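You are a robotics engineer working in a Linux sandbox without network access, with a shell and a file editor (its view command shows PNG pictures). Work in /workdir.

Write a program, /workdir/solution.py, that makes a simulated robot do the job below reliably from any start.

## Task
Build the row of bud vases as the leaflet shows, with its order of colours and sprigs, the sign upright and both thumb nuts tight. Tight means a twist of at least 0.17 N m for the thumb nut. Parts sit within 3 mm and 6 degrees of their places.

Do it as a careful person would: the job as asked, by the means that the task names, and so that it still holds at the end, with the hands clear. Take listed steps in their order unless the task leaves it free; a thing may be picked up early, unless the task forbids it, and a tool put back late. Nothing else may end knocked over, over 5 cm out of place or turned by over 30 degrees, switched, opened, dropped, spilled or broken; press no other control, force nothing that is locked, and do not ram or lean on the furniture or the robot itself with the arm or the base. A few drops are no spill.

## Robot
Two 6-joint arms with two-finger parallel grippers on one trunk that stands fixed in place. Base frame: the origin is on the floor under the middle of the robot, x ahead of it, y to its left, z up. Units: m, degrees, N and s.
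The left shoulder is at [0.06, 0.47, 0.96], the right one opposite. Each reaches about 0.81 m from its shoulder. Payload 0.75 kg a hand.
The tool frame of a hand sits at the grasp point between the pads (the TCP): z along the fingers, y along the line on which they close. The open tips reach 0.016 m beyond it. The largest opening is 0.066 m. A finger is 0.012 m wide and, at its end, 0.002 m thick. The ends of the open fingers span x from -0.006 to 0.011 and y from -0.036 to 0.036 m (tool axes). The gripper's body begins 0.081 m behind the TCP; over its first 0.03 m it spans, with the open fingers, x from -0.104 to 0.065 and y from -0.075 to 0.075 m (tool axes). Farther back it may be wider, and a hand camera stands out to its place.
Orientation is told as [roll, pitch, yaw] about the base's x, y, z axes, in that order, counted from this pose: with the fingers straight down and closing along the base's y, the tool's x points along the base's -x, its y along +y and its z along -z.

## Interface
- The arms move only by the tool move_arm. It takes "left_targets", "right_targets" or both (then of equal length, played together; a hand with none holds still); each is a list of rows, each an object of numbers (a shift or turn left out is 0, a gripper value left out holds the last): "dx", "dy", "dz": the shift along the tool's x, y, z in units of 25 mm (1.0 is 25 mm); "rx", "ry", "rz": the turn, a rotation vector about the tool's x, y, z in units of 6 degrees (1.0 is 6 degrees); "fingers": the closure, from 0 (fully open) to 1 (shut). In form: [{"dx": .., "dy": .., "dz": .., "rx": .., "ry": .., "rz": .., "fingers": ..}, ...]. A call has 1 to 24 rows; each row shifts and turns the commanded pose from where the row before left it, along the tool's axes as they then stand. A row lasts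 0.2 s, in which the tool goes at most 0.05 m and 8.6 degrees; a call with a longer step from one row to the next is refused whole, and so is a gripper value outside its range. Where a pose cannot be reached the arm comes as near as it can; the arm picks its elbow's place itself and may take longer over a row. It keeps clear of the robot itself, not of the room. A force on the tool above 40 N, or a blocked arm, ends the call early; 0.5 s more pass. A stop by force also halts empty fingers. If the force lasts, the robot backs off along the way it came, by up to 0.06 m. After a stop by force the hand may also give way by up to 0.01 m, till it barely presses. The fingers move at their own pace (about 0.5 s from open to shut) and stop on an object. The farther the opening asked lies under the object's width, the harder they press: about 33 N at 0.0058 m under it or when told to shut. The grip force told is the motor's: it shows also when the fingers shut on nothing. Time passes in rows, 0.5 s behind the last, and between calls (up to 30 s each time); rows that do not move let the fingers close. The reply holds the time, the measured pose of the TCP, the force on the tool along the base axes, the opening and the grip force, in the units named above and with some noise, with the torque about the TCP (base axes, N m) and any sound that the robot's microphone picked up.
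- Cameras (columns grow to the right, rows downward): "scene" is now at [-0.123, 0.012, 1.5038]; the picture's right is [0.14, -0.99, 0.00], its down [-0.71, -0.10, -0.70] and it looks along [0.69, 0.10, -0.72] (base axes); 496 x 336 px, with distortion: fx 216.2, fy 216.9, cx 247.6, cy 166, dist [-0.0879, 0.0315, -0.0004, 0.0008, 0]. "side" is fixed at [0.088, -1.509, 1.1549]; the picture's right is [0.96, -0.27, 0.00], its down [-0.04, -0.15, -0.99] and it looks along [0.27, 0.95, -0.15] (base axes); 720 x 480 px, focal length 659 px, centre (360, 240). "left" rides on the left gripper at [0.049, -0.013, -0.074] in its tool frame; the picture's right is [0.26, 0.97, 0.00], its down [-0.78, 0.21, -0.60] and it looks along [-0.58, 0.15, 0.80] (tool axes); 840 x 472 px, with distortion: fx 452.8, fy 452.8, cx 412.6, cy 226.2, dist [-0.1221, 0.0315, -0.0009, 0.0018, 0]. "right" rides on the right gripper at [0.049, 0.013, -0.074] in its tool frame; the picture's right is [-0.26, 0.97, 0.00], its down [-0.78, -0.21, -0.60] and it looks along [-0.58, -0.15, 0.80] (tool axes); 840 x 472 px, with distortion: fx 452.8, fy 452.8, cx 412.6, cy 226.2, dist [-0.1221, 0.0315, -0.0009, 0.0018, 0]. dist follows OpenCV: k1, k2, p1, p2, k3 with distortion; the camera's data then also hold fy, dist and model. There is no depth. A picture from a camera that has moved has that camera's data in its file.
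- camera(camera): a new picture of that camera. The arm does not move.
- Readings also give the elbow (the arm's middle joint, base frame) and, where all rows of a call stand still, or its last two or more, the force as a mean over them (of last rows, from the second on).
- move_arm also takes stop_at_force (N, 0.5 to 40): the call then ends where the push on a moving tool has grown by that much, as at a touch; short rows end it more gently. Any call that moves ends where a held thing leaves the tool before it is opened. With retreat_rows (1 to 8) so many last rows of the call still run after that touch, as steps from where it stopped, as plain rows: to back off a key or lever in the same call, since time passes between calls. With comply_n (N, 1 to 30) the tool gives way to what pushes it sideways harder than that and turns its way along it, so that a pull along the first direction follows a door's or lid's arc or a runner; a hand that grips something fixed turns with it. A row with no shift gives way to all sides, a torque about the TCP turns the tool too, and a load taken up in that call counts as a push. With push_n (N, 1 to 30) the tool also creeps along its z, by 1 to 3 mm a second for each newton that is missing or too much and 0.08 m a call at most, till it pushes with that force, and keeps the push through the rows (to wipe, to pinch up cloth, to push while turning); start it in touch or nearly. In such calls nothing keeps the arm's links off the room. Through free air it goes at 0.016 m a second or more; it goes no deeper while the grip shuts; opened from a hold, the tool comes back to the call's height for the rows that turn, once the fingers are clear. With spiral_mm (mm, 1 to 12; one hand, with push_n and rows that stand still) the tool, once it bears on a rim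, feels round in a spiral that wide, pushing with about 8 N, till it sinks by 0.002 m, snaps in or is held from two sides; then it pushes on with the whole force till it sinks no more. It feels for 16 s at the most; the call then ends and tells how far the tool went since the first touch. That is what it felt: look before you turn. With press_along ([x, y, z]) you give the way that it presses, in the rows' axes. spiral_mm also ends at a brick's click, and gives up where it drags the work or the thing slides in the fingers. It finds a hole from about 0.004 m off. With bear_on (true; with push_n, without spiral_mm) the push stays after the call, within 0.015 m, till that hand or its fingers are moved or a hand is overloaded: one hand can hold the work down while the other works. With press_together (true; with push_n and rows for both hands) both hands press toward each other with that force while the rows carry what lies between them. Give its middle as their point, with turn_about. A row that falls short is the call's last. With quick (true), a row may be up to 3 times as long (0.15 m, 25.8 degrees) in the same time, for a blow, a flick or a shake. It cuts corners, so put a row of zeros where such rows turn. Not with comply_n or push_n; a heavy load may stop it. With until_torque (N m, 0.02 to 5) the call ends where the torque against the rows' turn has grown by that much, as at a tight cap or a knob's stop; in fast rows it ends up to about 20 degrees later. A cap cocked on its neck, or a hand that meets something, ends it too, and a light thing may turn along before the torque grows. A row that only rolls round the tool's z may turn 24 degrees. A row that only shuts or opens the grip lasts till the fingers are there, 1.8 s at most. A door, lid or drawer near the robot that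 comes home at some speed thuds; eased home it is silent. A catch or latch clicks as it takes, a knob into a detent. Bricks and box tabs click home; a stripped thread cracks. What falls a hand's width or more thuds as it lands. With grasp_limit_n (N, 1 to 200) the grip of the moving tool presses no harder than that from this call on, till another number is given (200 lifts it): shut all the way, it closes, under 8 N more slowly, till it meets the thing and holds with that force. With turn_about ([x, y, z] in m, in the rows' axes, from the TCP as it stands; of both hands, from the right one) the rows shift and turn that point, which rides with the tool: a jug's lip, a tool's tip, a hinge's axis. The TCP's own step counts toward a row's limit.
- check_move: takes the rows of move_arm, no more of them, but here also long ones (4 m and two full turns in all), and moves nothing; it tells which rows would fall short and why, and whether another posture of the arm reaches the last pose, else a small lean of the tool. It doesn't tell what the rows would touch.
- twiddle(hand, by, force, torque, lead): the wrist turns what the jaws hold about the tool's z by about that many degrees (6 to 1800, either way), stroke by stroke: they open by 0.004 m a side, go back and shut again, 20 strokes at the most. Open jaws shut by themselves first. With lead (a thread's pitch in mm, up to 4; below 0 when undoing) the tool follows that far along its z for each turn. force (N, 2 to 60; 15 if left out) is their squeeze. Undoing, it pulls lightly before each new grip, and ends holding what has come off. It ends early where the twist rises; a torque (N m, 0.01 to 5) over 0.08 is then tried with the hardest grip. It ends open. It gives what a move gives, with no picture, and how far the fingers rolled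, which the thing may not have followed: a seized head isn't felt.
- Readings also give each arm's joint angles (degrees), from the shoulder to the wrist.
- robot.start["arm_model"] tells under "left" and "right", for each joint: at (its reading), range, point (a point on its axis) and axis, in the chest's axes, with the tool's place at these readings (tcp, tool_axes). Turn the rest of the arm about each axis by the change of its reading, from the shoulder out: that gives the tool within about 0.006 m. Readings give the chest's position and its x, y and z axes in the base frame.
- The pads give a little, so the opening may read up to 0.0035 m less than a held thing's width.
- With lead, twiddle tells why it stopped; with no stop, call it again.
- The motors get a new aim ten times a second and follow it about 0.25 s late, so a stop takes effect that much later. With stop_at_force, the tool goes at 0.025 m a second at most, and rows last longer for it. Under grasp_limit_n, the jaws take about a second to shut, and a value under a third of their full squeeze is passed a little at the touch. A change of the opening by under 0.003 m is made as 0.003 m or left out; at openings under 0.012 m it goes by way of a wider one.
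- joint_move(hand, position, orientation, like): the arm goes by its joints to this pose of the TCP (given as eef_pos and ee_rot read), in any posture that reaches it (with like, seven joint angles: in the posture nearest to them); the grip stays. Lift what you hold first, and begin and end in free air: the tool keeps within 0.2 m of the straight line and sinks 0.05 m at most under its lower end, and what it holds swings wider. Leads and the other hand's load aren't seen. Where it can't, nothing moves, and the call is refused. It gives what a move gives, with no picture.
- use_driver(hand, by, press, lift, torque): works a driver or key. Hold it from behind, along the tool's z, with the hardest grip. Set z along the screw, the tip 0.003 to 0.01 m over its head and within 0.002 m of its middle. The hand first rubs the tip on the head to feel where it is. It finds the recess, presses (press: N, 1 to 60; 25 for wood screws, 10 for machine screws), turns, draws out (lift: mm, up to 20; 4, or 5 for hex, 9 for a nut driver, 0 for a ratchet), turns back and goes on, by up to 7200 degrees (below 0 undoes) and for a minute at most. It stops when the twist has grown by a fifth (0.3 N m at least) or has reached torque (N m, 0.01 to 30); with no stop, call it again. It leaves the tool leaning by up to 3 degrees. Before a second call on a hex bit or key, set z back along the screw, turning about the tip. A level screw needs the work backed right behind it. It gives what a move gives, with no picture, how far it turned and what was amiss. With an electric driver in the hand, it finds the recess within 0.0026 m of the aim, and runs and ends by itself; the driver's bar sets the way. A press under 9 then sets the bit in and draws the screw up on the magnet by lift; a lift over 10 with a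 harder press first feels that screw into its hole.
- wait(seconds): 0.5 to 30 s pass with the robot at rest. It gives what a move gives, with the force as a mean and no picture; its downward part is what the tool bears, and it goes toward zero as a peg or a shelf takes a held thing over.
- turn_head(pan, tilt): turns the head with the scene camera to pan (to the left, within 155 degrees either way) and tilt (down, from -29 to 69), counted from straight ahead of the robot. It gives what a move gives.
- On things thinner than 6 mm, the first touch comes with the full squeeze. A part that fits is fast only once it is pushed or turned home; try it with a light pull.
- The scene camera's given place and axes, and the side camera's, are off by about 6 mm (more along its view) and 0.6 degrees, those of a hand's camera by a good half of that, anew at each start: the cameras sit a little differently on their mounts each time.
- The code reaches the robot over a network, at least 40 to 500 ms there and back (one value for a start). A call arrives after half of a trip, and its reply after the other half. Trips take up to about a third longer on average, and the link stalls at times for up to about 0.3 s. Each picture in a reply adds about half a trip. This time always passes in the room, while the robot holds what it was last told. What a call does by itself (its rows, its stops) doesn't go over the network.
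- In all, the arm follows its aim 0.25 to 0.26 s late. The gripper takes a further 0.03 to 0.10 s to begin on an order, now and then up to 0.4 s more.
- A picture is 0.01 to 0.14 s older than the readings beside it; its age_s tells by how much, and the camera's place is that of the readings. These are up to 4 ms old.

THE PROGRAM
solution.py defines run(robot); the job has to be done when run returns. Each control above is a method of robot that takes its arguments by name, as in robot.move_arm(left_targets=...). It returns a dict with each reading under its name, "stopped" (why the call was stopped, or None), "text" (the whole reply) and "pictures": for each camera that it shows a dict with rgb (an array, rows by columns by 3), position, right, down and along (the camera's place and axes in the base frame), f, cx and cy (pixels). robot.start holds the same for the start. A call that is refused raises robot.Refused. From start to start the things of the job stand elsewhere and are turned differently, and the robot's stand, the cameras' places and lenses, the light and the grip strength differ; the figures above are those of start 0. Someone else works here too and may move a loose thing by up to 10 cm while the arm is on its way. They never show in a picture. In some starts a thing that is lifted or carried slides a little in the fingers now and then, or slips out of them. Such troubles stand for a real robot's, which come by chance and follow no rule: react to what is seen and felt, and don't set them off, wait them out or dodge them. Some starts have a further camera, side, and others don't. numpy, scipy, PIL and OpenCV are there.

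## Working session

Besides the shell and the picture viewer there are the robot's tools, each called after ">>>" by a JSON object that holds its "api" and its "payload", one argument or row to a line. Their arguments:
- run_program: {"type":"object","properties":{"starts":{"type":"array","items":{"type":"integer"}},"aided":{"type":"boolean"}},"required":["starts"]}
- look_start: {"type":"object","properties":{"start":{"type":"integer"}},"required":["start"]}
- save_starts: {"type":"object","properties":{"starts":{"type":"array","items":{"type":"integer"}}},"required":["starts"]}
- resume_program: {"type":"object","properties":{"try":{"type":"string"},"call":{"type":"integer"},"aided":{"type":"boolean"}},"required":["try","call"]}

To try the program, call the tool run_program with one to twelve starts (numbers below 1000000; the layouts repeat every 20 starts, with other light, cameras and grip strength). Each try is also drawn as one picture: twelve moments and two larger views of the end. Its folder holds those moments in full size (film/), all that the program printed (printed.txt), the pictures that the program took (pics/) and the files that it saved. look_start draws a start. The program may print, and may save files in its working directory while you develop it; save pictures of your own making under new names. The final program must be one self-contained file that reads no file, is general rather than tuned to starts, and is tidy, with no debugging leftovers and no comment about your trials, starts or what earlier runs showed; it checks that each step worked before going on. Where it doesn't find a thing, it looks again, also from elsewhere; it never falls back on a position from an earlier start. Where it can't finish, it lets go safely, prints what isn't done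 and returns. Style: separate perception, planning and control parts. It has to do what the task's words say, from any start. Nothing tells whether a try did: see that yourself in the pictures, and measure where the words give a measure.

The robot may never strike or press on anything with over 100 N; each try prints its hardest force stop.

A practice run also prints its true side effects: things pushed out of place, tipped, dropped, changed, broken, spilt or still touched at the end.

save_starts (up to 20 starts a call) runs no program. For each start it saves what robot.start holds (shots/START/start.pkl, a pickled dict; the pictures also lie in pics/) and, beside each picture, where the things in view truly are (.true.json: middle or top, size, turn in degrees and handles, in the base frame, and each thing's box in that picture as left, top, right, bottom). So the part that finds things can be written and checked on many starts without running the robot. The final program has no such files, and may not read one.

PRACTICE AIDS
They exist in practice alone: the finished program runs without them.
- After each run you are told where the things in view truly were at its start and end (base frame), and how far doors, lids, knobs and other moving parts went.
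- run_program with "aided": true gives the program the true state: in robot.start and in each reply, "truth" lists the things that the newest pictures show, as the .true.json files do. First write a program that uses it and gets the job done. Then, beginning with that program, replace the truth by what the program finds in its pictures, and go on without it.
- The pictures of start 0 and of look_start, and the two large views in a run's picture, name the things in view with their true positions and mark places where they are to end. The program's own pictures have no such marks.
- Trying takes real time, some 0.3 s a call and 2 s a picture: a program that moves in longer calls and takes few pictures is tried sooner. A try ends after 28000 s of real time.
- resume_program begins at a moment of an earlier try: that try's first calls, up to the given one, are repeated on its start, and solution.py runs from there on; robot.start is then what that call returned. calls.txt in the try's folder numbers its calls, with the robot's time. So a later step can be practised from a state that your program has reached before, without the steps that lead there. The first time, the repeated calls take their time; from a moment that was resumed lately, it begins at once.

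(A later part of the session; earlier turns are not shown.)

View /workdir/dev/m.png

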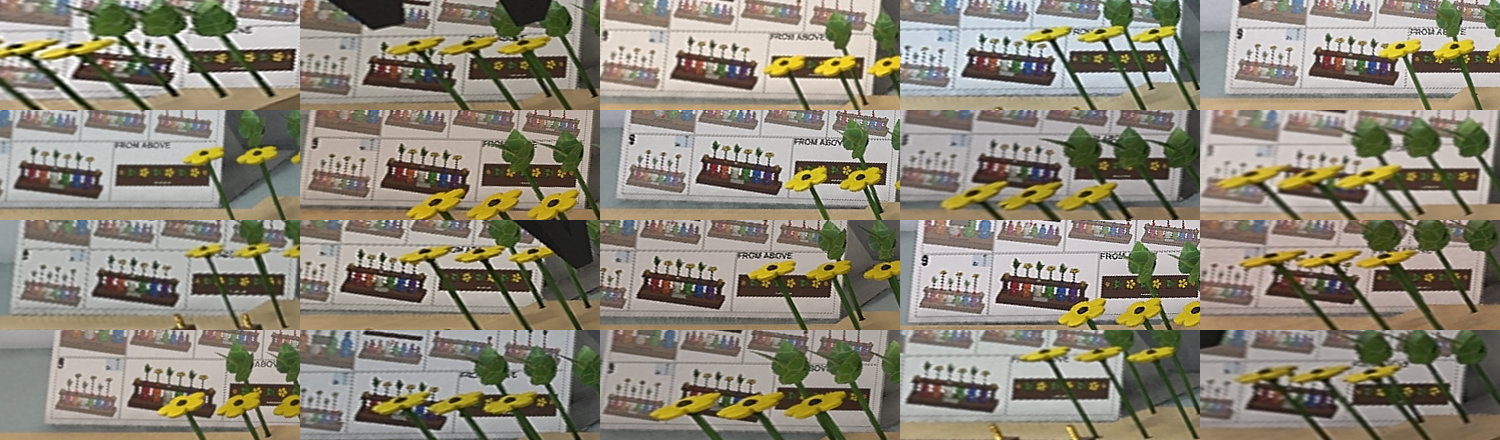

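```bash
cd /workdir; ls; ls src dev runs
```

```text
dev
pics
runs
shots
solution.py
src
start0
dev:
C.pkl
DD.pkl
G.json
__pycache__
a1.py
a10.py
a11.py
a12.py
a2.py
a3.py
a4.py
a5.py
a6.py
a7.py
a8.py
a9.py
ba.py
e1.py
geo.py
lib0.py
lib1.py
m.png
m2.png
mont.py
off.py
plot.py
summ.py

runs:
002_start0
003_start0
003_start5
004_start1
004_start5
004_start8
005_start2

src:
a_math.py
b_shape.py
d_picture.py
```

```bash
cd /workdir; cat src/a_math.py src/b_shape.py src/d_picture.py
```

```text
import cv2
import numpy as np
from scipy.spatial.transform import Rotation

# =====================================================================================
# Rigid-body helpers
# =====================================================================================

MM = 0.001
DEG = np.pi / 180
X, Y, Z = np.eye(3)
FINGERS_DOWN = np.diag([-1.0, 1.0, -1.0])


def unit(v):
    v = np.asarray(v, float)
    return v / np.maximum(np.linalg.norm(v, axis=-1, keepdims=True), 1e-12)


def length(v):
    return float(np.linalg.norm(v))


def rotation(vector):
    return cv2.Rodrigues(np.asarray(vector, float))[0]


def rotation_vector(matrix):
    return Rotation.from_matrix(matrix[:3, :3]).as_rotvec()


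def wrap(angle, period=2 * np.pi):
    return (angle + period / 2) % period - period / 2


def pose(position=(0, 0, 0), axes=None):
    result = np.eye(4)
    result[:3, 3] = position
    if axes is not None:
        result[:3, :3] = axes
    return result


def level_pose(x, y, z, yaw=0.0):
    return pose((x, y, z), rotation(Z * yaw))


def inverse(frame):
    return pose(-frame[:3, :3].T @ frame[:3, 3], frame[:3, :3].T)


def carry(frame, points):
    return np.asarray(points, float) @ frame[:3, :3].T + frame[:3, 3]


def shifted(frame, offset):
    return pose(frame[:3, 3] + offset, frame[:3, :3])


def yaw_of(frame):
    return float(np.arctan2(frame[1, 0], frame[0, 0]))


def tilt_of(frame):
    return float(np.arccos(np.clip(frame[2, 2], -1, 1)))


def difference(goal, frame):
    """Shift and turn, in the outer axes, that take frame to goal."""
    return np.r_[goal[:3, 3] - frame[:3, 3], rotation_vector(goal[:3, :3] @ frame[:3, :3].T)]


def displaced(frame, step):
    return pose(frame[:3, 3] + step[:3], rotation(step[3:]) @ frame[:3, :3])


def blend(start, goal, share):
    return displaced(start, difference(goal, start) * share)


# =====================================================================================
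# Shapes: the edges that a thing shows, and the solids with which it hides other things
# =====================================================================================

class Shape:
    """Built from boxes, flat loops and turned profiles; all sizes are given in millimetres."""

    def __init__(self, spacing=1.5):
        self.spacing = spacing
        self.edge_count = 0
        self.creases = np.zeros((0, 14))  # point, tangent, two face normals, edge number, step
        self.turned = np.zeros((0, 6))    # radius, height, their slopes, edge number, step
        self.boxes = []
        self.drums = []

    def _add(self, points, tangents, face_a, face_b, step):
        columns = [points * MM, tangents, face_a, face_b, [self.edge_count, step * MM]]
        rows = np.hstack([np.broadcast_to(c, (len(points), np.shape(c)[-1])) for c in columns])
        self.creases = np.vstack([self.creases, rows])
        self.edge_count += 1

    def line(self, start, end, face_a=Z, face_b=Z):
        start, end = np.array(start, float), np.array(end, float)
        count = int(length(end - start) / self.spacing + 1.37)
        shares = (np.arange(count)[:, None] + 0.5) / count
        self._add(start + shares * (end - start), unit(end - start), face_a, face_b,
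                  length(end - start) / count)
        return self

    def rectangle(self, x, y, z, size_x, size_y):
        corners = [(x + a * size_x / 2, y + b * size_y / 2, z)
                   for a, b in ((-1, -1), (1, -1), (1, 1), (-1, 1))]
        for start, end in zip(corners, corners[1:] + corners[:1]):
            self.line(start, end)
        return self

    def circle(self, x, y, z, radius, face=Z, wall=False):
        count = max(12, int(2 * np.pi * radius / self.spacing))
        angles = np.arange(count) * 2 * np.pi / count
        outward = np.c_[np.cos(angles), np.sin(angles), np.zeros(count)]
        self._add(outward * radius + (x, y, z), np.cross(Z, outward), face,
                  outward if wall else face, 2 * np.pi * radius / count)
        return self

    def box(self, x, y, size_x, size_y, bottom, top, edges=("top", "sides", "bottom")):
        middle = np.array([x, y, (bottom + top) / 2])
        half = np.array([size_x, size_y, top - bottom]) / 2
        self.boxes.append(((middle - half) * MM, (middle + half) * MM))
        walls = [X, Y, -X, -Y]
        pairs = {"top": [(wall, Z) for wall in walls], "bottom": [(wall, -Z) for wall in walls],
                 "sides": list(zip(walls, walls[1:] + walls[:1]))}
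        for face_a, face_b in (pair for name in edges for pair in pairs[name]):
            centre = middle + (face_a + face_b) * half
            along = np.cross(face_a, face_b) * half
            self.line(centre - along, centre + along, face_a, face_b)
        return self

    def profile(self, points):
        """A surface turned about z through (radius, height) points, from the bottom up."""
        points = np.array(points, float)
        for start, end in zip(points, points[1:]):
            count = int(length(end - start) / self.spacing + 1.37)
            shares = (np.arange(count)[:, None] + 0.5) / count
            rest = [*unit(end - start), self.edge_count, length(end - start) / count * MM]
            rows = np.c_[(start + shares * (end - start)) * MM, np.tile(rest, (count, 1))]
            self.turned = np.vstack([self.turned, rows])
            self.drum(min(start[0], end[0]), start[1], end[1])
        self.edge_count += 2
        return self

    def drum(self, radius, bottom, top):
        self.drums.append((radius * MM, bottom * MM, top * MM))
        return self

    def outline(self, eye):
        """Points, tangents, edge numbers and spacings of the edges that face the eye."""
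        sight = unit(eye - self.creases[:, :3])
        facing = np.maximum((sight * self.creases[:, 6:9]).sum(1),
                            (sight * self.creases[:, 9:12]).sum(1))
        parts = [self.creases[facing > 0.08][:, [0, 1, 2, 3, 4, 5, 12, 13]]]
        radius, height, out, up, number, step = self.turned.T
        cosine = (radius + (eye[2] - height) * out / up) / max(length(eye[:2]), 1e-6)
        for side in (0, 1):
            angle = np.arctan2(eye[1], eye[0]) + (2 * side - 1) * np.arccos(np.clip(cosine, -1, 1))
            cos, sin = np.cos(angle), np.sin(angle)
            points = np.c_[radius * cos, radius * sin, height]
            tangents = unit(np.cross(np.c_[up * cos, up * sin, -out], eye - points))
            parts.append(np.c_[points, tangents, number + side, step][np.abs(cosine) < 0.97])
        rows = np.vstack(parts)
        return rows[:, :3], rows[:, 3:6], rows[:, 6].astype(int), rows[:, 7]

    def hides(self, eye, points, margin):
        """Which points lie behind the solids, grown by margin, as seen from the eye."""
        rays = points - eye
        rays[np.abs(rays) < 1e-9] = 1e-9
        hidden = np.zeros(len(points), bool)
        for low, high in self.boxes:
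            a, b = (low - margin - eye) / rays, (high + margin - eye) / rays
            enter, leave = np.minimum(a, b).max(1), np.maximum(a, b).min(1)
            hidden |= (enter < np.minimum(leave, 1)) & (leave > 0)
        square = (rays[:, :2] ** 2).sum(1)
        nearest = -(rays[:, :2] @ eye[:2]) / square
        miss = eye[:2] @ eye[:2] - nearest ** 2 * square
        for radius, bottom, top in self.drums:
            half = np.sqrt(np.maximum((radius + margin) ** 2 - miss, 0) / square)
            a, b = (bottom - margin - eye[2]) / rays[:, 2], (top + margin - eye[2]) / rays[:, 2]
            enter = np.maximum(nearest - half, np.minimum(a, b))
            leave = np.minimum(nearest + half, np.maximum(a, b))
            hidden |= (enter < np.minimum(leave, 1)) & (leave > 0)
        return hidden


# =====================================================================================
# Perception: pictures
# =====================================================================================

class Picture:
    """One camera picture with its lens and its colour gradients."""

    DIRECTIONS = 8

    def __init__(self, data):
        self.rgb = np.ascontiguousarray(data["rgb"])
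        self.height, self.width = self.rgb.shape[:2]
        self.focal = np.array([data["f"], data.get("fy", data["f"])], float)
        self.centre = np.array([data["cx"], data["cy"]], float)
        self.distortion = np.array(data.get("dist", np.zeros(5)), float)
        axes = np.array([data["right"], data["down"], data["along"]], float).T
        self.told_pose = pose(data["position"], Rotation.from_matrix(axes).as_matrix())
        self.smooth = cv2.GaussianBlur(self.rgb.astype(np.float32), (0, 0), 0.8)
        self.slope_x = cv2.Sobel(self.smooth, cv2.CV_32F, 1, 0, scale=1 / 8)
        self.slope_y = cv2.Sobel(self.smooth, cv2.CV_32F, 0, 1, scale=1 / 8)
        grain = np.median(np.linalg.norm(self.slope_x[::3, ::3], axis=2))
        self.faintest = max(1.0, 2.2 * float(grain))
        self.free = np.zeros((self.height, self.width), np.uint8)
        self.free[3:-3, 3:-3] = 1
        self._nearness = {}

    def project(self, points):
        """Pixels of points in the camera's axes; what is out of sight lands far outside."""
        depth = np.maximum(points[..., 2], 1e-4)
        x, y = np.clip(points[..., 0] / depth, -3, 3), np.clip(points[..., 1] / depth, -3, 3)
        k1, k2, p1, p2, k3 = self.distortion
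        r2 = np.minimum(x * x + y * y, 2.6)
        gain = 1 + r2 * (k1 + r2 * (k2 + r2 * k3))
        bent = np.stack([x * gain + 2 * p1 * x * y + p2 * (r2 + 2 * x * x),
                         y * gain + 2 * p2 * x * y + p1 * (r2 + 2 * y * y)], -1)
        return bent * self.focal + self.centre

    def rays(self, pixels):
        flat = (np.asarray(pixels, float).reshape(-1, 1, 2) - self.centre) / self.focal
        straight = cv2.undistortPoints(flat, np.eye(3), self.distortion).reshape(-1, 2)
        return unit(np.c_[straight, np.ones(len(straight))])

    def cells(self, pixels):
        """Row and column indices of pixels, held within the picture's rim."""
        return (np.clip(np.rint(pixels[..., 1]), 0, self.height - 1).astype(int),
                np.clip(np.rint(pixels[..., 0]), 0, self.width - 1).astype(int))

    def shows(self, pixels):
        return self.free[self.cells(pixels)] > 0

    def edges_across(self, pixels, normals, reach, keep=4):
        """Offsets along the normals, and clearness from 0 to 1, of the edges near the pixels."""
        steps = np.arange(-reach - 1, reach + 2)
        grid = (pixels[:, None] + steps[None, :, None] * normals[:, None]).astype(np.float32)
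        sideways = (1.5 * normals[:, None, ::-1] * (1, -1)).astype(np.float32)
        slope_x, slope_y = (sum(cv2.remap(slope, grid + k * sideways, None, cv2.INTER_LINEAR)
                                for k in (-1, 0, 1)) / 3 for slope in (self.slope_x, self.slope_y))
        nx, ny = normals[:, 0, None, None], normals[:, 1, None, None]
        across = np.linalg.norm(slope_x * nx + slope_y * ny, axis=2)
        along = np.linalg.norm(slope_y * nx - slope_x * ny, axis=2)[:, 1:-1]
        before, here, after = across[:, :-2], across[:, 1:-1], across[:, 2:]
        peak = (here > before) & (here >= after) & self.shows(grid[:, 1:-1])
        peak &= (here > self.faintest) & (along < 0.4 * here + 0.3 * self.faintest)
        clearness = np.where(peak, here / (here + 4 * self.faintest), 0)
        offsets = steps[1:-1] + 0.5 * (before - after) / np.minimum(before - 2 * here + after, -1e-6)
        best = np.argsort(-clearness, axis=1)[:, :keep]
        return (np.take_along_axis(np.where(peak, offsets, 0), best, 1),
                np.take_along_axis(clearness, best, 1))

    def nearness(self, pixels, normals, slack):
        """From 0 to 1: how near each pixel lies to an edge that runs the right way."""
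        if slack not in self._nearness:
            self._nearness[slack] = np.exp(-0.5 * (self._edge_distances() / slack) ** 2)
        return self._nearness[slack][(self._direction(normals[..., 0], normals[..., 1]),
                                      *self.cells(pixels))]

    def _direction(self, x, y):
        return np.rint(np.arctan2(y, x) * self.DIRECTIONS / np.pi).astype(int) % self.DIRECTIONS

    def _edge_distances(self):
        channel = (self.slope_x ** 2 + self.slope_y ** 2).argmax(2)[..., None]
        x, y = (np.take_along_axis(s, channel, 2)[..., 0] for s in (self.slope_x, self.slope_y))
        edges = cv2.Canny((x * 16).astype(np.int16), (y * 16).astype(np.int16),
                          14 * self.faintest, 28 * self.faintest, L2gradient=True)
        edges = (edges > 0) & (self.free > 0)
        angle = np.arctan2(y, x)
        layers = []
        for k in range(self.DIRECTIONS):
            alike = np.abs(wrap(angle - k * np.pi / self.DIRECTIONS, np.pi)) < 20 * DEG
            layers.append(cv2.distanceTransform((~(edges & alike)).astype(np.uint8), cv2.DIST_L2, 3))
        return np.minimum(layers, 100)
```

```bash
cd /workdir; cat dev/lib1.py dev/off.py dev/geo.py dev/G.json
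```

```text
import numpy as np, cv2, pickle, os, json, time
from scipy.spatial.transform import Rotation as Rot
np.set_printoptions(suppress=True,linewidth=200)
R0=np.diag([-1.,1,-1])
def rpy(r,p,y): return Rot.from_euler('xyz',[r,p,y],degrees=True).as_matrix()@R0
def rot(v): return cv2.Rodrigues(np.asarray(v,float))[0]
def rlog(R): return Rot.from_matrix(R).as_rotvec()
J6=[0,1,3,4,5,6]
class Chain:
    def __init__(s,start,side):
        m=start['arm_model'][side]; o=np.array([0,0,0.96])
        s.q0=np.radians(m['at'])[J6]; s.pt=np.array(m['point'])[J6]+o
        ax=np.array(m['axis'])[J6]; s.ax=ax/np.linalg.norm(ax,axis=1)[:,None]
        s.p0=np.array(m['tcp'])+o; s.R0=Rot.from_matrix(np.array(m['tool_axes']).T).as_matrix()
        s.lim=np.radians(m['range'])[J6]
    def fk(s,q,jac=False):
        R=np.eye(3);t=np.zeros(3);A=[];P=[]
        for i in range(6):
            A.append(R@s.ax[i]);P.append(R@s.pt[i]+t)
            Ri=rot(s.ax[i]*(q[i]-s.q0[i])); t=t+R@(s.pt[i]-Ri@s.pt[i]); R=R@Ri
        p=R@s.p0+t;R=R@s.R0
        if not jac: return p,R
        A=np.array(A);P=np.array(P)
        return p,R,np.vstack([np.cross(A,p-P).T,A.T])
    def ik(s,p,R,q):
        q=np.array(q,float)
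        for _ in range(60):
            pp,RR,J=s.fk(q,True); e=np.r_[p-pp,rlog(R@RR.T)]
            if np.abs(e).max()<1e-7: return q
            d=np.linalg.solve(J.T@J+1e-7*np.eye(6),J.T@e); q+=d*min(1,0.3/np.abs(d).max())
        return None
LOG=[]
class Arm:
    def __init__(s,robot,side):
        s.r=robot; s.side=side; s.last=robot.start; s.ch=Chain(robot.start,side)
        s.p,s.R=s.meas(); s.qc=s.q()
    def meas(s): return np.array(s.last[s.side+'_eef_pos']),rpy(*s.last[s.side+'_ee_rot'])
    def q(s): return s.ch.ik(*s.meas(),np.radians(s.last[s.side+'_joint angles'])[J6])
    def show(s,tag=''):
        l=s.last;k=s.side
        p,R=s.meas()
        print(tag,k,'t',l['clock'],'cmd',s.p.round(4),'err',((p-s.p)*1000).round(1),np.degrees(rlog(R@s.R.T)).round(1),'F',l[k+'_force'],'T',l[k+'_wrist_torque'],'w',l[k+'_grip_width'],l[k+'_grasp_force'],'q',l[k+'_joint angles'],l['stopped'])
    def send(s,poses,fingers=None,**kw):
        rows=[]
        for p,R in poses:
            t=s.R.T@(p-s.p)/0.025; r=np.degrees(rlog(s.R.T@R))/6
            row=dict(zip(['dx','dy','dz','rx','ry','rz'],map(float,[*t,*r])))
            if fingers is not None: row['fingers']=fingers
            rows.append(row); s.p,s.R=p,R
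            q=s.ch.ik(p,R,s.qc); assert q is not None and q[2]>np.radians(20),('unreachable',p); s.qc=q
        for i in range(0,len(rows),24):
            s.last=s.r.move_arm(**{s.side+'_targets':rows[i:i+24]},**kw)
        s.log()
    def log(s): LOG.append(dict(side=s.side,p=s.p,R=s.R,qc=s.qc,q=s.q(),r={k:v for k,v in s.last.items() if k not in('pictures','text')}))
    def go(s,p,R=None,step=0.04,ang=8,fingers=None,hold=0,**kw):
        p=np.array(p,float); R=s.R if R is None else R
        rv=rlog(s.R.T@R)
        n=int(max(1,np.ceil(np.linalg.norm(p-s.p)/step),np.ceil(np.degrees(np.linalg.norm(rv))/ang)))
        s.send([(s.p+(p-s.p)*i/n,s.R@rot(rv*i/n)) for i in range(1,n+1)]+[(p,R)]*hold,fingers,**kw)
    def jmove(s,p,e):
        s.last=s.r.joint_move(hand=s.side,position=list(map(float,p)),orientation=list(map(float,e)),like=s.last[s.side+'_joint angles'])
        s.p=np.array(p,float);s.R=rpy(*e);s.qc=s.ch.ik(s.p,s.R,s.q()); s.log()
    def snap(s,tag='',cam=None):
        r=s.r.camera(camera=cam or s.side)
        pic=r['pictures'][cam or s.side]
        d=dict(LOG[-1]) if LOG else {}
        d.update(pic=pic,cam=cam or s.side,tag=tag,truth=r.get('truth'),reading={k:v for k,v in s.last.items() if k not in('pictures','text')})
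        pickle.dump(d,open(f'snap_{N[0]:03d}.pkl','wb')); cv2.imwrite(f'snap_{N[0]:03d}.jpg',pic['rgb'][...,::-1]); N[0]+=1
        return pic
N=[0]
def dump(robot): pickle.dump((LOG,{k:v for k,v in robot.start.items() if k!='pictures'}),open('log.pkl','wb'))
def hand(az,tilt,roll=0): return rpy(0,-tilt,az)@rot([0,0,np.radians(roll)])
def eul(R): return Rot.from_matrix(R@R0).as_euler('xyz',degrees=True)
def jgo(A,p,R,roll_hint=None,fingers=None):
    """joint-space straight move through rows"""
    q0=A.qc.copy(); best=None
    for r in (0,2,-2):
        g=np.array([q0[0],0.4,1.3,0,1.0,r]); q=A.ch.ik(np.array(p,float),R,g)
        if q is None: continue
        q[5]=(q[5]+np.pi)%(2*np.pi)-np.pi
        if (q>A.ch.lim[:,0]).all() and (q<A.ch.lim[:,1]).all() and q[2]>0.4: best=q;break
    if best is None: print('skip',p); return False
    n=2
    while True:
        P=[A.ch.fk(q0+(best-q0)*i/n) for i in range(n+1)]
        if all(np.linalg.norm(a[0]-b[0])<0.045 and np.linalg.norm(rlog(a[1].T@b[1]))<0.14 for a,b in zip(P,P[1:])): break
        n+=1
    A.send(P[1:]+[P[-1]]*2,fingers); return True
"""offline bundle fit of geometry + camera poses"""
import pickle,sys,json,os
for f in('a_math','b_shape','d_picture'): exec(open(f'/workdir/src/{f}.py').read())
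from plot import grid,panel
np.set_printoptions(suppress=True,linewidth=200,precision=3)
def samples(pic,cam,bodies,gap=4):
    """bodies: dict name->(shape,pose). returns dict of arrays"""
    out=[];ci=inverse(cam)
    for bi,(n,(sh,T)) in enumerate(bodies.items()):
        P,Tn,E,S=sh.outline(carry(inverse(T),cam[:3,3]))
        W=carry(T,P);C=carry(ci,W);uv=pic.project(C);d=pic.project(carry(ci,carry(T,P+Tn*1e-4)))-uv
        px=np.linalg.norm(d,axis=1)*1e4*S
        cum=np.floor(np.cumsum(np.minimum(px,gap))/gap); k=np.r_[True,np.diff(cum)>0]&pic.shows(uv)&(C[:,2]>0.02)
        nn=unit(d[:,::-1]*(1,-1))
        out.append(np.c_[W,uv,nn,E+bi*1000,np.full(len(E),bi),np.arange(len(E))][k])
    A=np.vstack(out);hid=np.zeros(len(A),bool)
    for n,(sh,T) in bodies.items():
        Ti=inverse(T);hid|=sh.hides(carry(Ti,cam[:3,3]),carry(Ti,A[:,:3]),-0.0004)
    A=A[~hid]
    return dict(W=A[:,:3],uv=A[:,3:5],n=A[:,5:7],e=A[:,7].astype(int),b=A[:,8].astype(int),i=A[:,9].astype(int))
def grad(pic,cam,s):
    ci=inverse(cam)
    return np.stack([((pic.project(carry(ci,s['W']+a*1e-5))-s['uv'])*s['n']).sum(1)*1e5 for a in np.eye(3)],1)
def fit(pic,cam,bodies,reaches=(12,6,3),prior=(0.01,0.05)):
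    for reach in reaches:
        s=samples(pic,cam,bodies)
        if len(s['W'])<10: return cam,None
        g=grad(pic,cam,s);J=np.c_[g,np.cross(s['W']-cam[:3,3],g)]
        off,cl=pic.edges_across(s['uv'],s['n'],reach)
        d=np.zeros(6)
        for sig in np.geomspace(reach/2,max(reach/5,0.8),6):
            r=off-(J@d)[:,None];w=cl*np.exp(-.5*(r/sig)**2);w/=w.sum(1,keepdims=True)+0.1
            ws=w.sum(1);t=(w*off).sum(1)
            H=J.T@(J*ws[:,None])/sig**2/10+np.diag(np.repeat(prior,3)**-2.)
            d=np.linalg.solve(H,J.T@t/sig**2/10)
        cam=displaced(cam,-d)
    s.update(J=J,g=g,w=ws,r=t/np.maximum(ws,1e-9)-J@d,cov=np.linalg.inv(H))
    return cam,s
def coarse(pic,cam,bodies,rng=8):
    s=samples(pic,cam,bodies,gap=10)
    if len(s['W'])<10: return cam,None
    C=carry(inverse(cam),s['W']);res=[]
    a=np.arange(-rng,rng+.01,0.6)*DEG
    G=np.array([(x,y,z) for x in a for y in a for z in np.arange(-4,4.1,2)*DEG*rng/8])
    Rm=Rotation.from_rotvec(G).as_matrix()
    uv=pic.project(np.einsum('kji,nj->kni',Rm,C))
    sc=(pic.nearness(uv,s['n'][None],5)*pic.shows(uv)).sum(1)
    for k in range(6):
        i=sc.argmax();sc[np.linalg.norm(G[:,:2]-G[i,:2],axis=1)<1.5*DEG]=0
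        c,f=fit(pic,cam@pose(axes=Rm[i]),bodies,(16,10,6,3))
        if f: res.append((f['w'].sum(),k,c,f))
    return max(res)[2:] if res else (cam,None)
def load(path):
    d=pickle.load(open(path,'rb'));pic=Picture(d['pic'])
    if d['cam']!='scene':
        sm=cv2.GaussianBlur(pic.smooth,(0,0),1.5)
        m=((sm.max(2)<85)&(sm[...,0]-sm[...,2]<6+0.12*sm[...,0])&(np.ptp(sm,axis=2)<18)).astype(np.uint8)
        m=cv2.morphologyEx(m,cv2.MORPH_OPEN,np.ones((7,7)))
        n,l,st,_=cv2.connectedComponentsWithStats(m); m=np.isin(l,[i for i in range(1,n) if st[i,4]>6000]).astype(np.uint8)
        pic.free[cv2.dilate(m,np.ones((13,13)))>0]=0
    return d,pic
def draw(pic,cam,bodies,sc=1,gamma=0.7,gap=4,crop=None):
    im=((pic.rgb[...,::-1]/255.)**gamma*255).astype(np.uint8);o=np.zeros(2)
    if crop: im=im[crop[1]:crop[3],crop[0]:crop[2]];o=np.array(crop[:2])
    im=cv2.resize(im,None,fx=sc,fy=sc,interpolation=cv2.INTER_CUBIC if sc>1 else cv2.INTER_AREA)
    if bodies:
      for u in samples(pic,cam,bodies,gap)['uv']:
        cv2.circle(im,tuple(np.rint(((u-o+.5)*sc-.5)*8).astype(int)),6,(0,255,0),-1,cv2.LINE_AA,3)
    return im
from off import *
G=dict(bx=527,by=24,bsx=330,bsy=845,seatx=13,pitch=55,seatr=20.6,sqy=181,sq=19,slotx=-31,slotl=72,slotw=5,railr=10.5,studr=3.6,rx=587,ry=22,
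 phx=492,phy=-283,phsx=38,phsy=124,phh=12,sbx=617,sby=-293,sbsx=112,sbsy=165,sbh=40,rsy=107,rsx=587,rsl=64,rsw=12,
 shx=407,shy=337,shsx=28,shsy=96,shh=10,sgx=407,sgy=337,sgt=4,sgl=70,sgh=30,sga=0,nx=412,ny=-243,ny2=-313,nr=12,nh=12,ph=80,pr=3,pw=18,
 vr=20,vn=8,vl=8.8,vi=6,v0=18.5,v1=19.6,v2=18.5,v3=16,v4=12,v5=8.8,vz=65.5,vn2=8.6,n2=11.3,nh2=15,vo=8.5)
if os.path.exists('/workdir/dev/G.json'): G.update(json.load(open('/workdir/dev/G.json')))
def build(G):
    g=type('g',(),G);B={};T=pose((0,0,.749))
    B['board']=(Shape(3).box(g.bx,g.by,g.bsx,g.bsy,-4,0,('top',)),T)
    B['ph']=(Shape().box(g.phx,g.phy,g.phsx,g.phsy,0,g.phh,('top','bottom')),T)
    B['sb']=(Shape().box(g.sbx,g.sby,g.sbsx,g.sbsy,0,g.sbh),T)
    B['sh']=(Shape().box(g.shx,g.shy,g.shsx,g.shsy,0,g.shh,('top','bottom')),T)
    B['rs']=(Shape().box(g.rsx,22+g.rsy,g.rsl,g.rsw,0,14,('top',)).box(g.rsx,22-g.rsy,g.rsl,g.rsw,0,14,('top',)),T)
    B['sign']=(Shape().box(0,0,g.sgt,g.sgl,0,g.sgh),pose((g.sgx*MM,g.sgy*MM,.749),rotation(Y*g.sga*DEG)))
    s=Shape().box(0,0,90,400,0,24).rectangle(g.slotx,0,24,g.slotw,g.slotl)
    r=Shape().box(0,0,38,390,0,10)
    for k in range(6): s.circle(g.seatx,(k-2.5)*g.pitch,24,g.seatr); r.circle(0,(k-2.5)*g.pitch,10,g.railr)
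    for k in(-1,1): s.rectangle(g.seatx,k*g.sqy,24,g.sq,g.sq); r.circle(0,k*g.sqy,10,g.studr)
    B['base']=(s,pose((.457,.022,.749)));B['rail']=(r,pose((g.rx*MM,g.ry*MM,.763)))
    v=Shape().profile([(g.vr,4),(g.vr,50),(g.v1,54),(g.v2,57),(g.v3,60),(g.v4,63),(g.v5,g.vz)]).profile([(g.vn,68),(g.vn2,87)]).profile([(g.vl,89),(g.vl,92.5)]).drum(8,60,94).circle(0,0,94,g.vi).circle(0,0,1,g.v0,-Z,True)
    for i,(x,y) in enumerate([(x,y) for x in(.497,.582) for y in(.277,.342,.407)]):
        B[f'v{i}']=(v,pose((x,y,.749)))
    for i,y in enumerate((-.243,-.323)):
        B[f'p{i}']=(Shape().box(0,0,g.pw,g.pw,0,g.ph,('sides','top')).profile([(g.pr,g.ph),(g.pr,98)]),pose((.492,y,.749)))
    for i,y in enumerate((g.ny,g.ny2)):
        B[f'n{i}']=(Shape(1).profile([(g.nr,1),(g.nr,10)]).drum(11,10,15).circle(0,0,0.5,g.nr,-Z,True).circle(0,0,g.nh2,g.n2),pose((g.nx*MM,y*MM,.749)))
    return B
{"bx": 536.6830749098217, "by": 21.696934740157005, "bsx": 339.0452438356269, "bsy": 858.6953521784741, "seatx": 11.985778407076426, "pitch": 54.03128191959831, "seatr": 20.75165187415596, "sqy": 177.11339887371685, "sq": 18.693999140326593, "slotx": -31.102169859871278, "slotl": 71.64527319166989, "slotw": 6.826894592492598, "railr": 11.007408494441549, "studr": 3.9118357835443858, "rx": 587.0018997089164, "ry": 21.968072123937095, "phx": 491.88284486865956, "phy": -283.1299913639688, "phsx": 43.959307957445766, "phsy": 129.83928052628164, "phh": 15.859275360500583, "sbx": 616.9435717227793, "sby": -293.05543735631886, "sbsx": 110.0935591189564, "sbsy": 169.8681771139354, "sbh": 40.176402720811595, "rsy": 108.01237244646613, "rsx": 586.6816284179619, "rsl": 69.85020397871591, "rsw": 11.726903239477863, "shx": 410.1199661401275, "shy": 339.36810037040016, "shsx": 26.40145958292919, "shsy": 104.51520852829645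, "shh": 7.967879474793961, "sgx": 409.8123708347101, "sgy": 340.7353517205606, "sgt": 4.292942884450311, "sgl": 69.47917195470148, "sgh": 33.69726622350188, "sga": -4.586922138416657, "nx": 416.92365072497745, "ny": -248.12291140186912, "ny2": -318.14188820909646, "nr": 11.861161256843134, "nh": 12.179995334683342, "ph": 82.53185857601285, "pr": 2.8510332775373417, "pw": 17.448869624868763, "vr": 19.816844673035934, "vn": 8.832621474787858, "vl": 9.114659907647372, "vi": 6.399431354409329, "v0": 19.55136848807449, "v1": 19.850878552669535, "v2": 19.049006063256268, "v3": 18.327243769110908, "v4": 15.520126625620229, "v5": 1.7064777801607391, "vz": 74.32206924599052, "vn2": 8.63113123638271, "n2": 11.3, "nh2": 14.940416916928138, "vo": 8.5}
```

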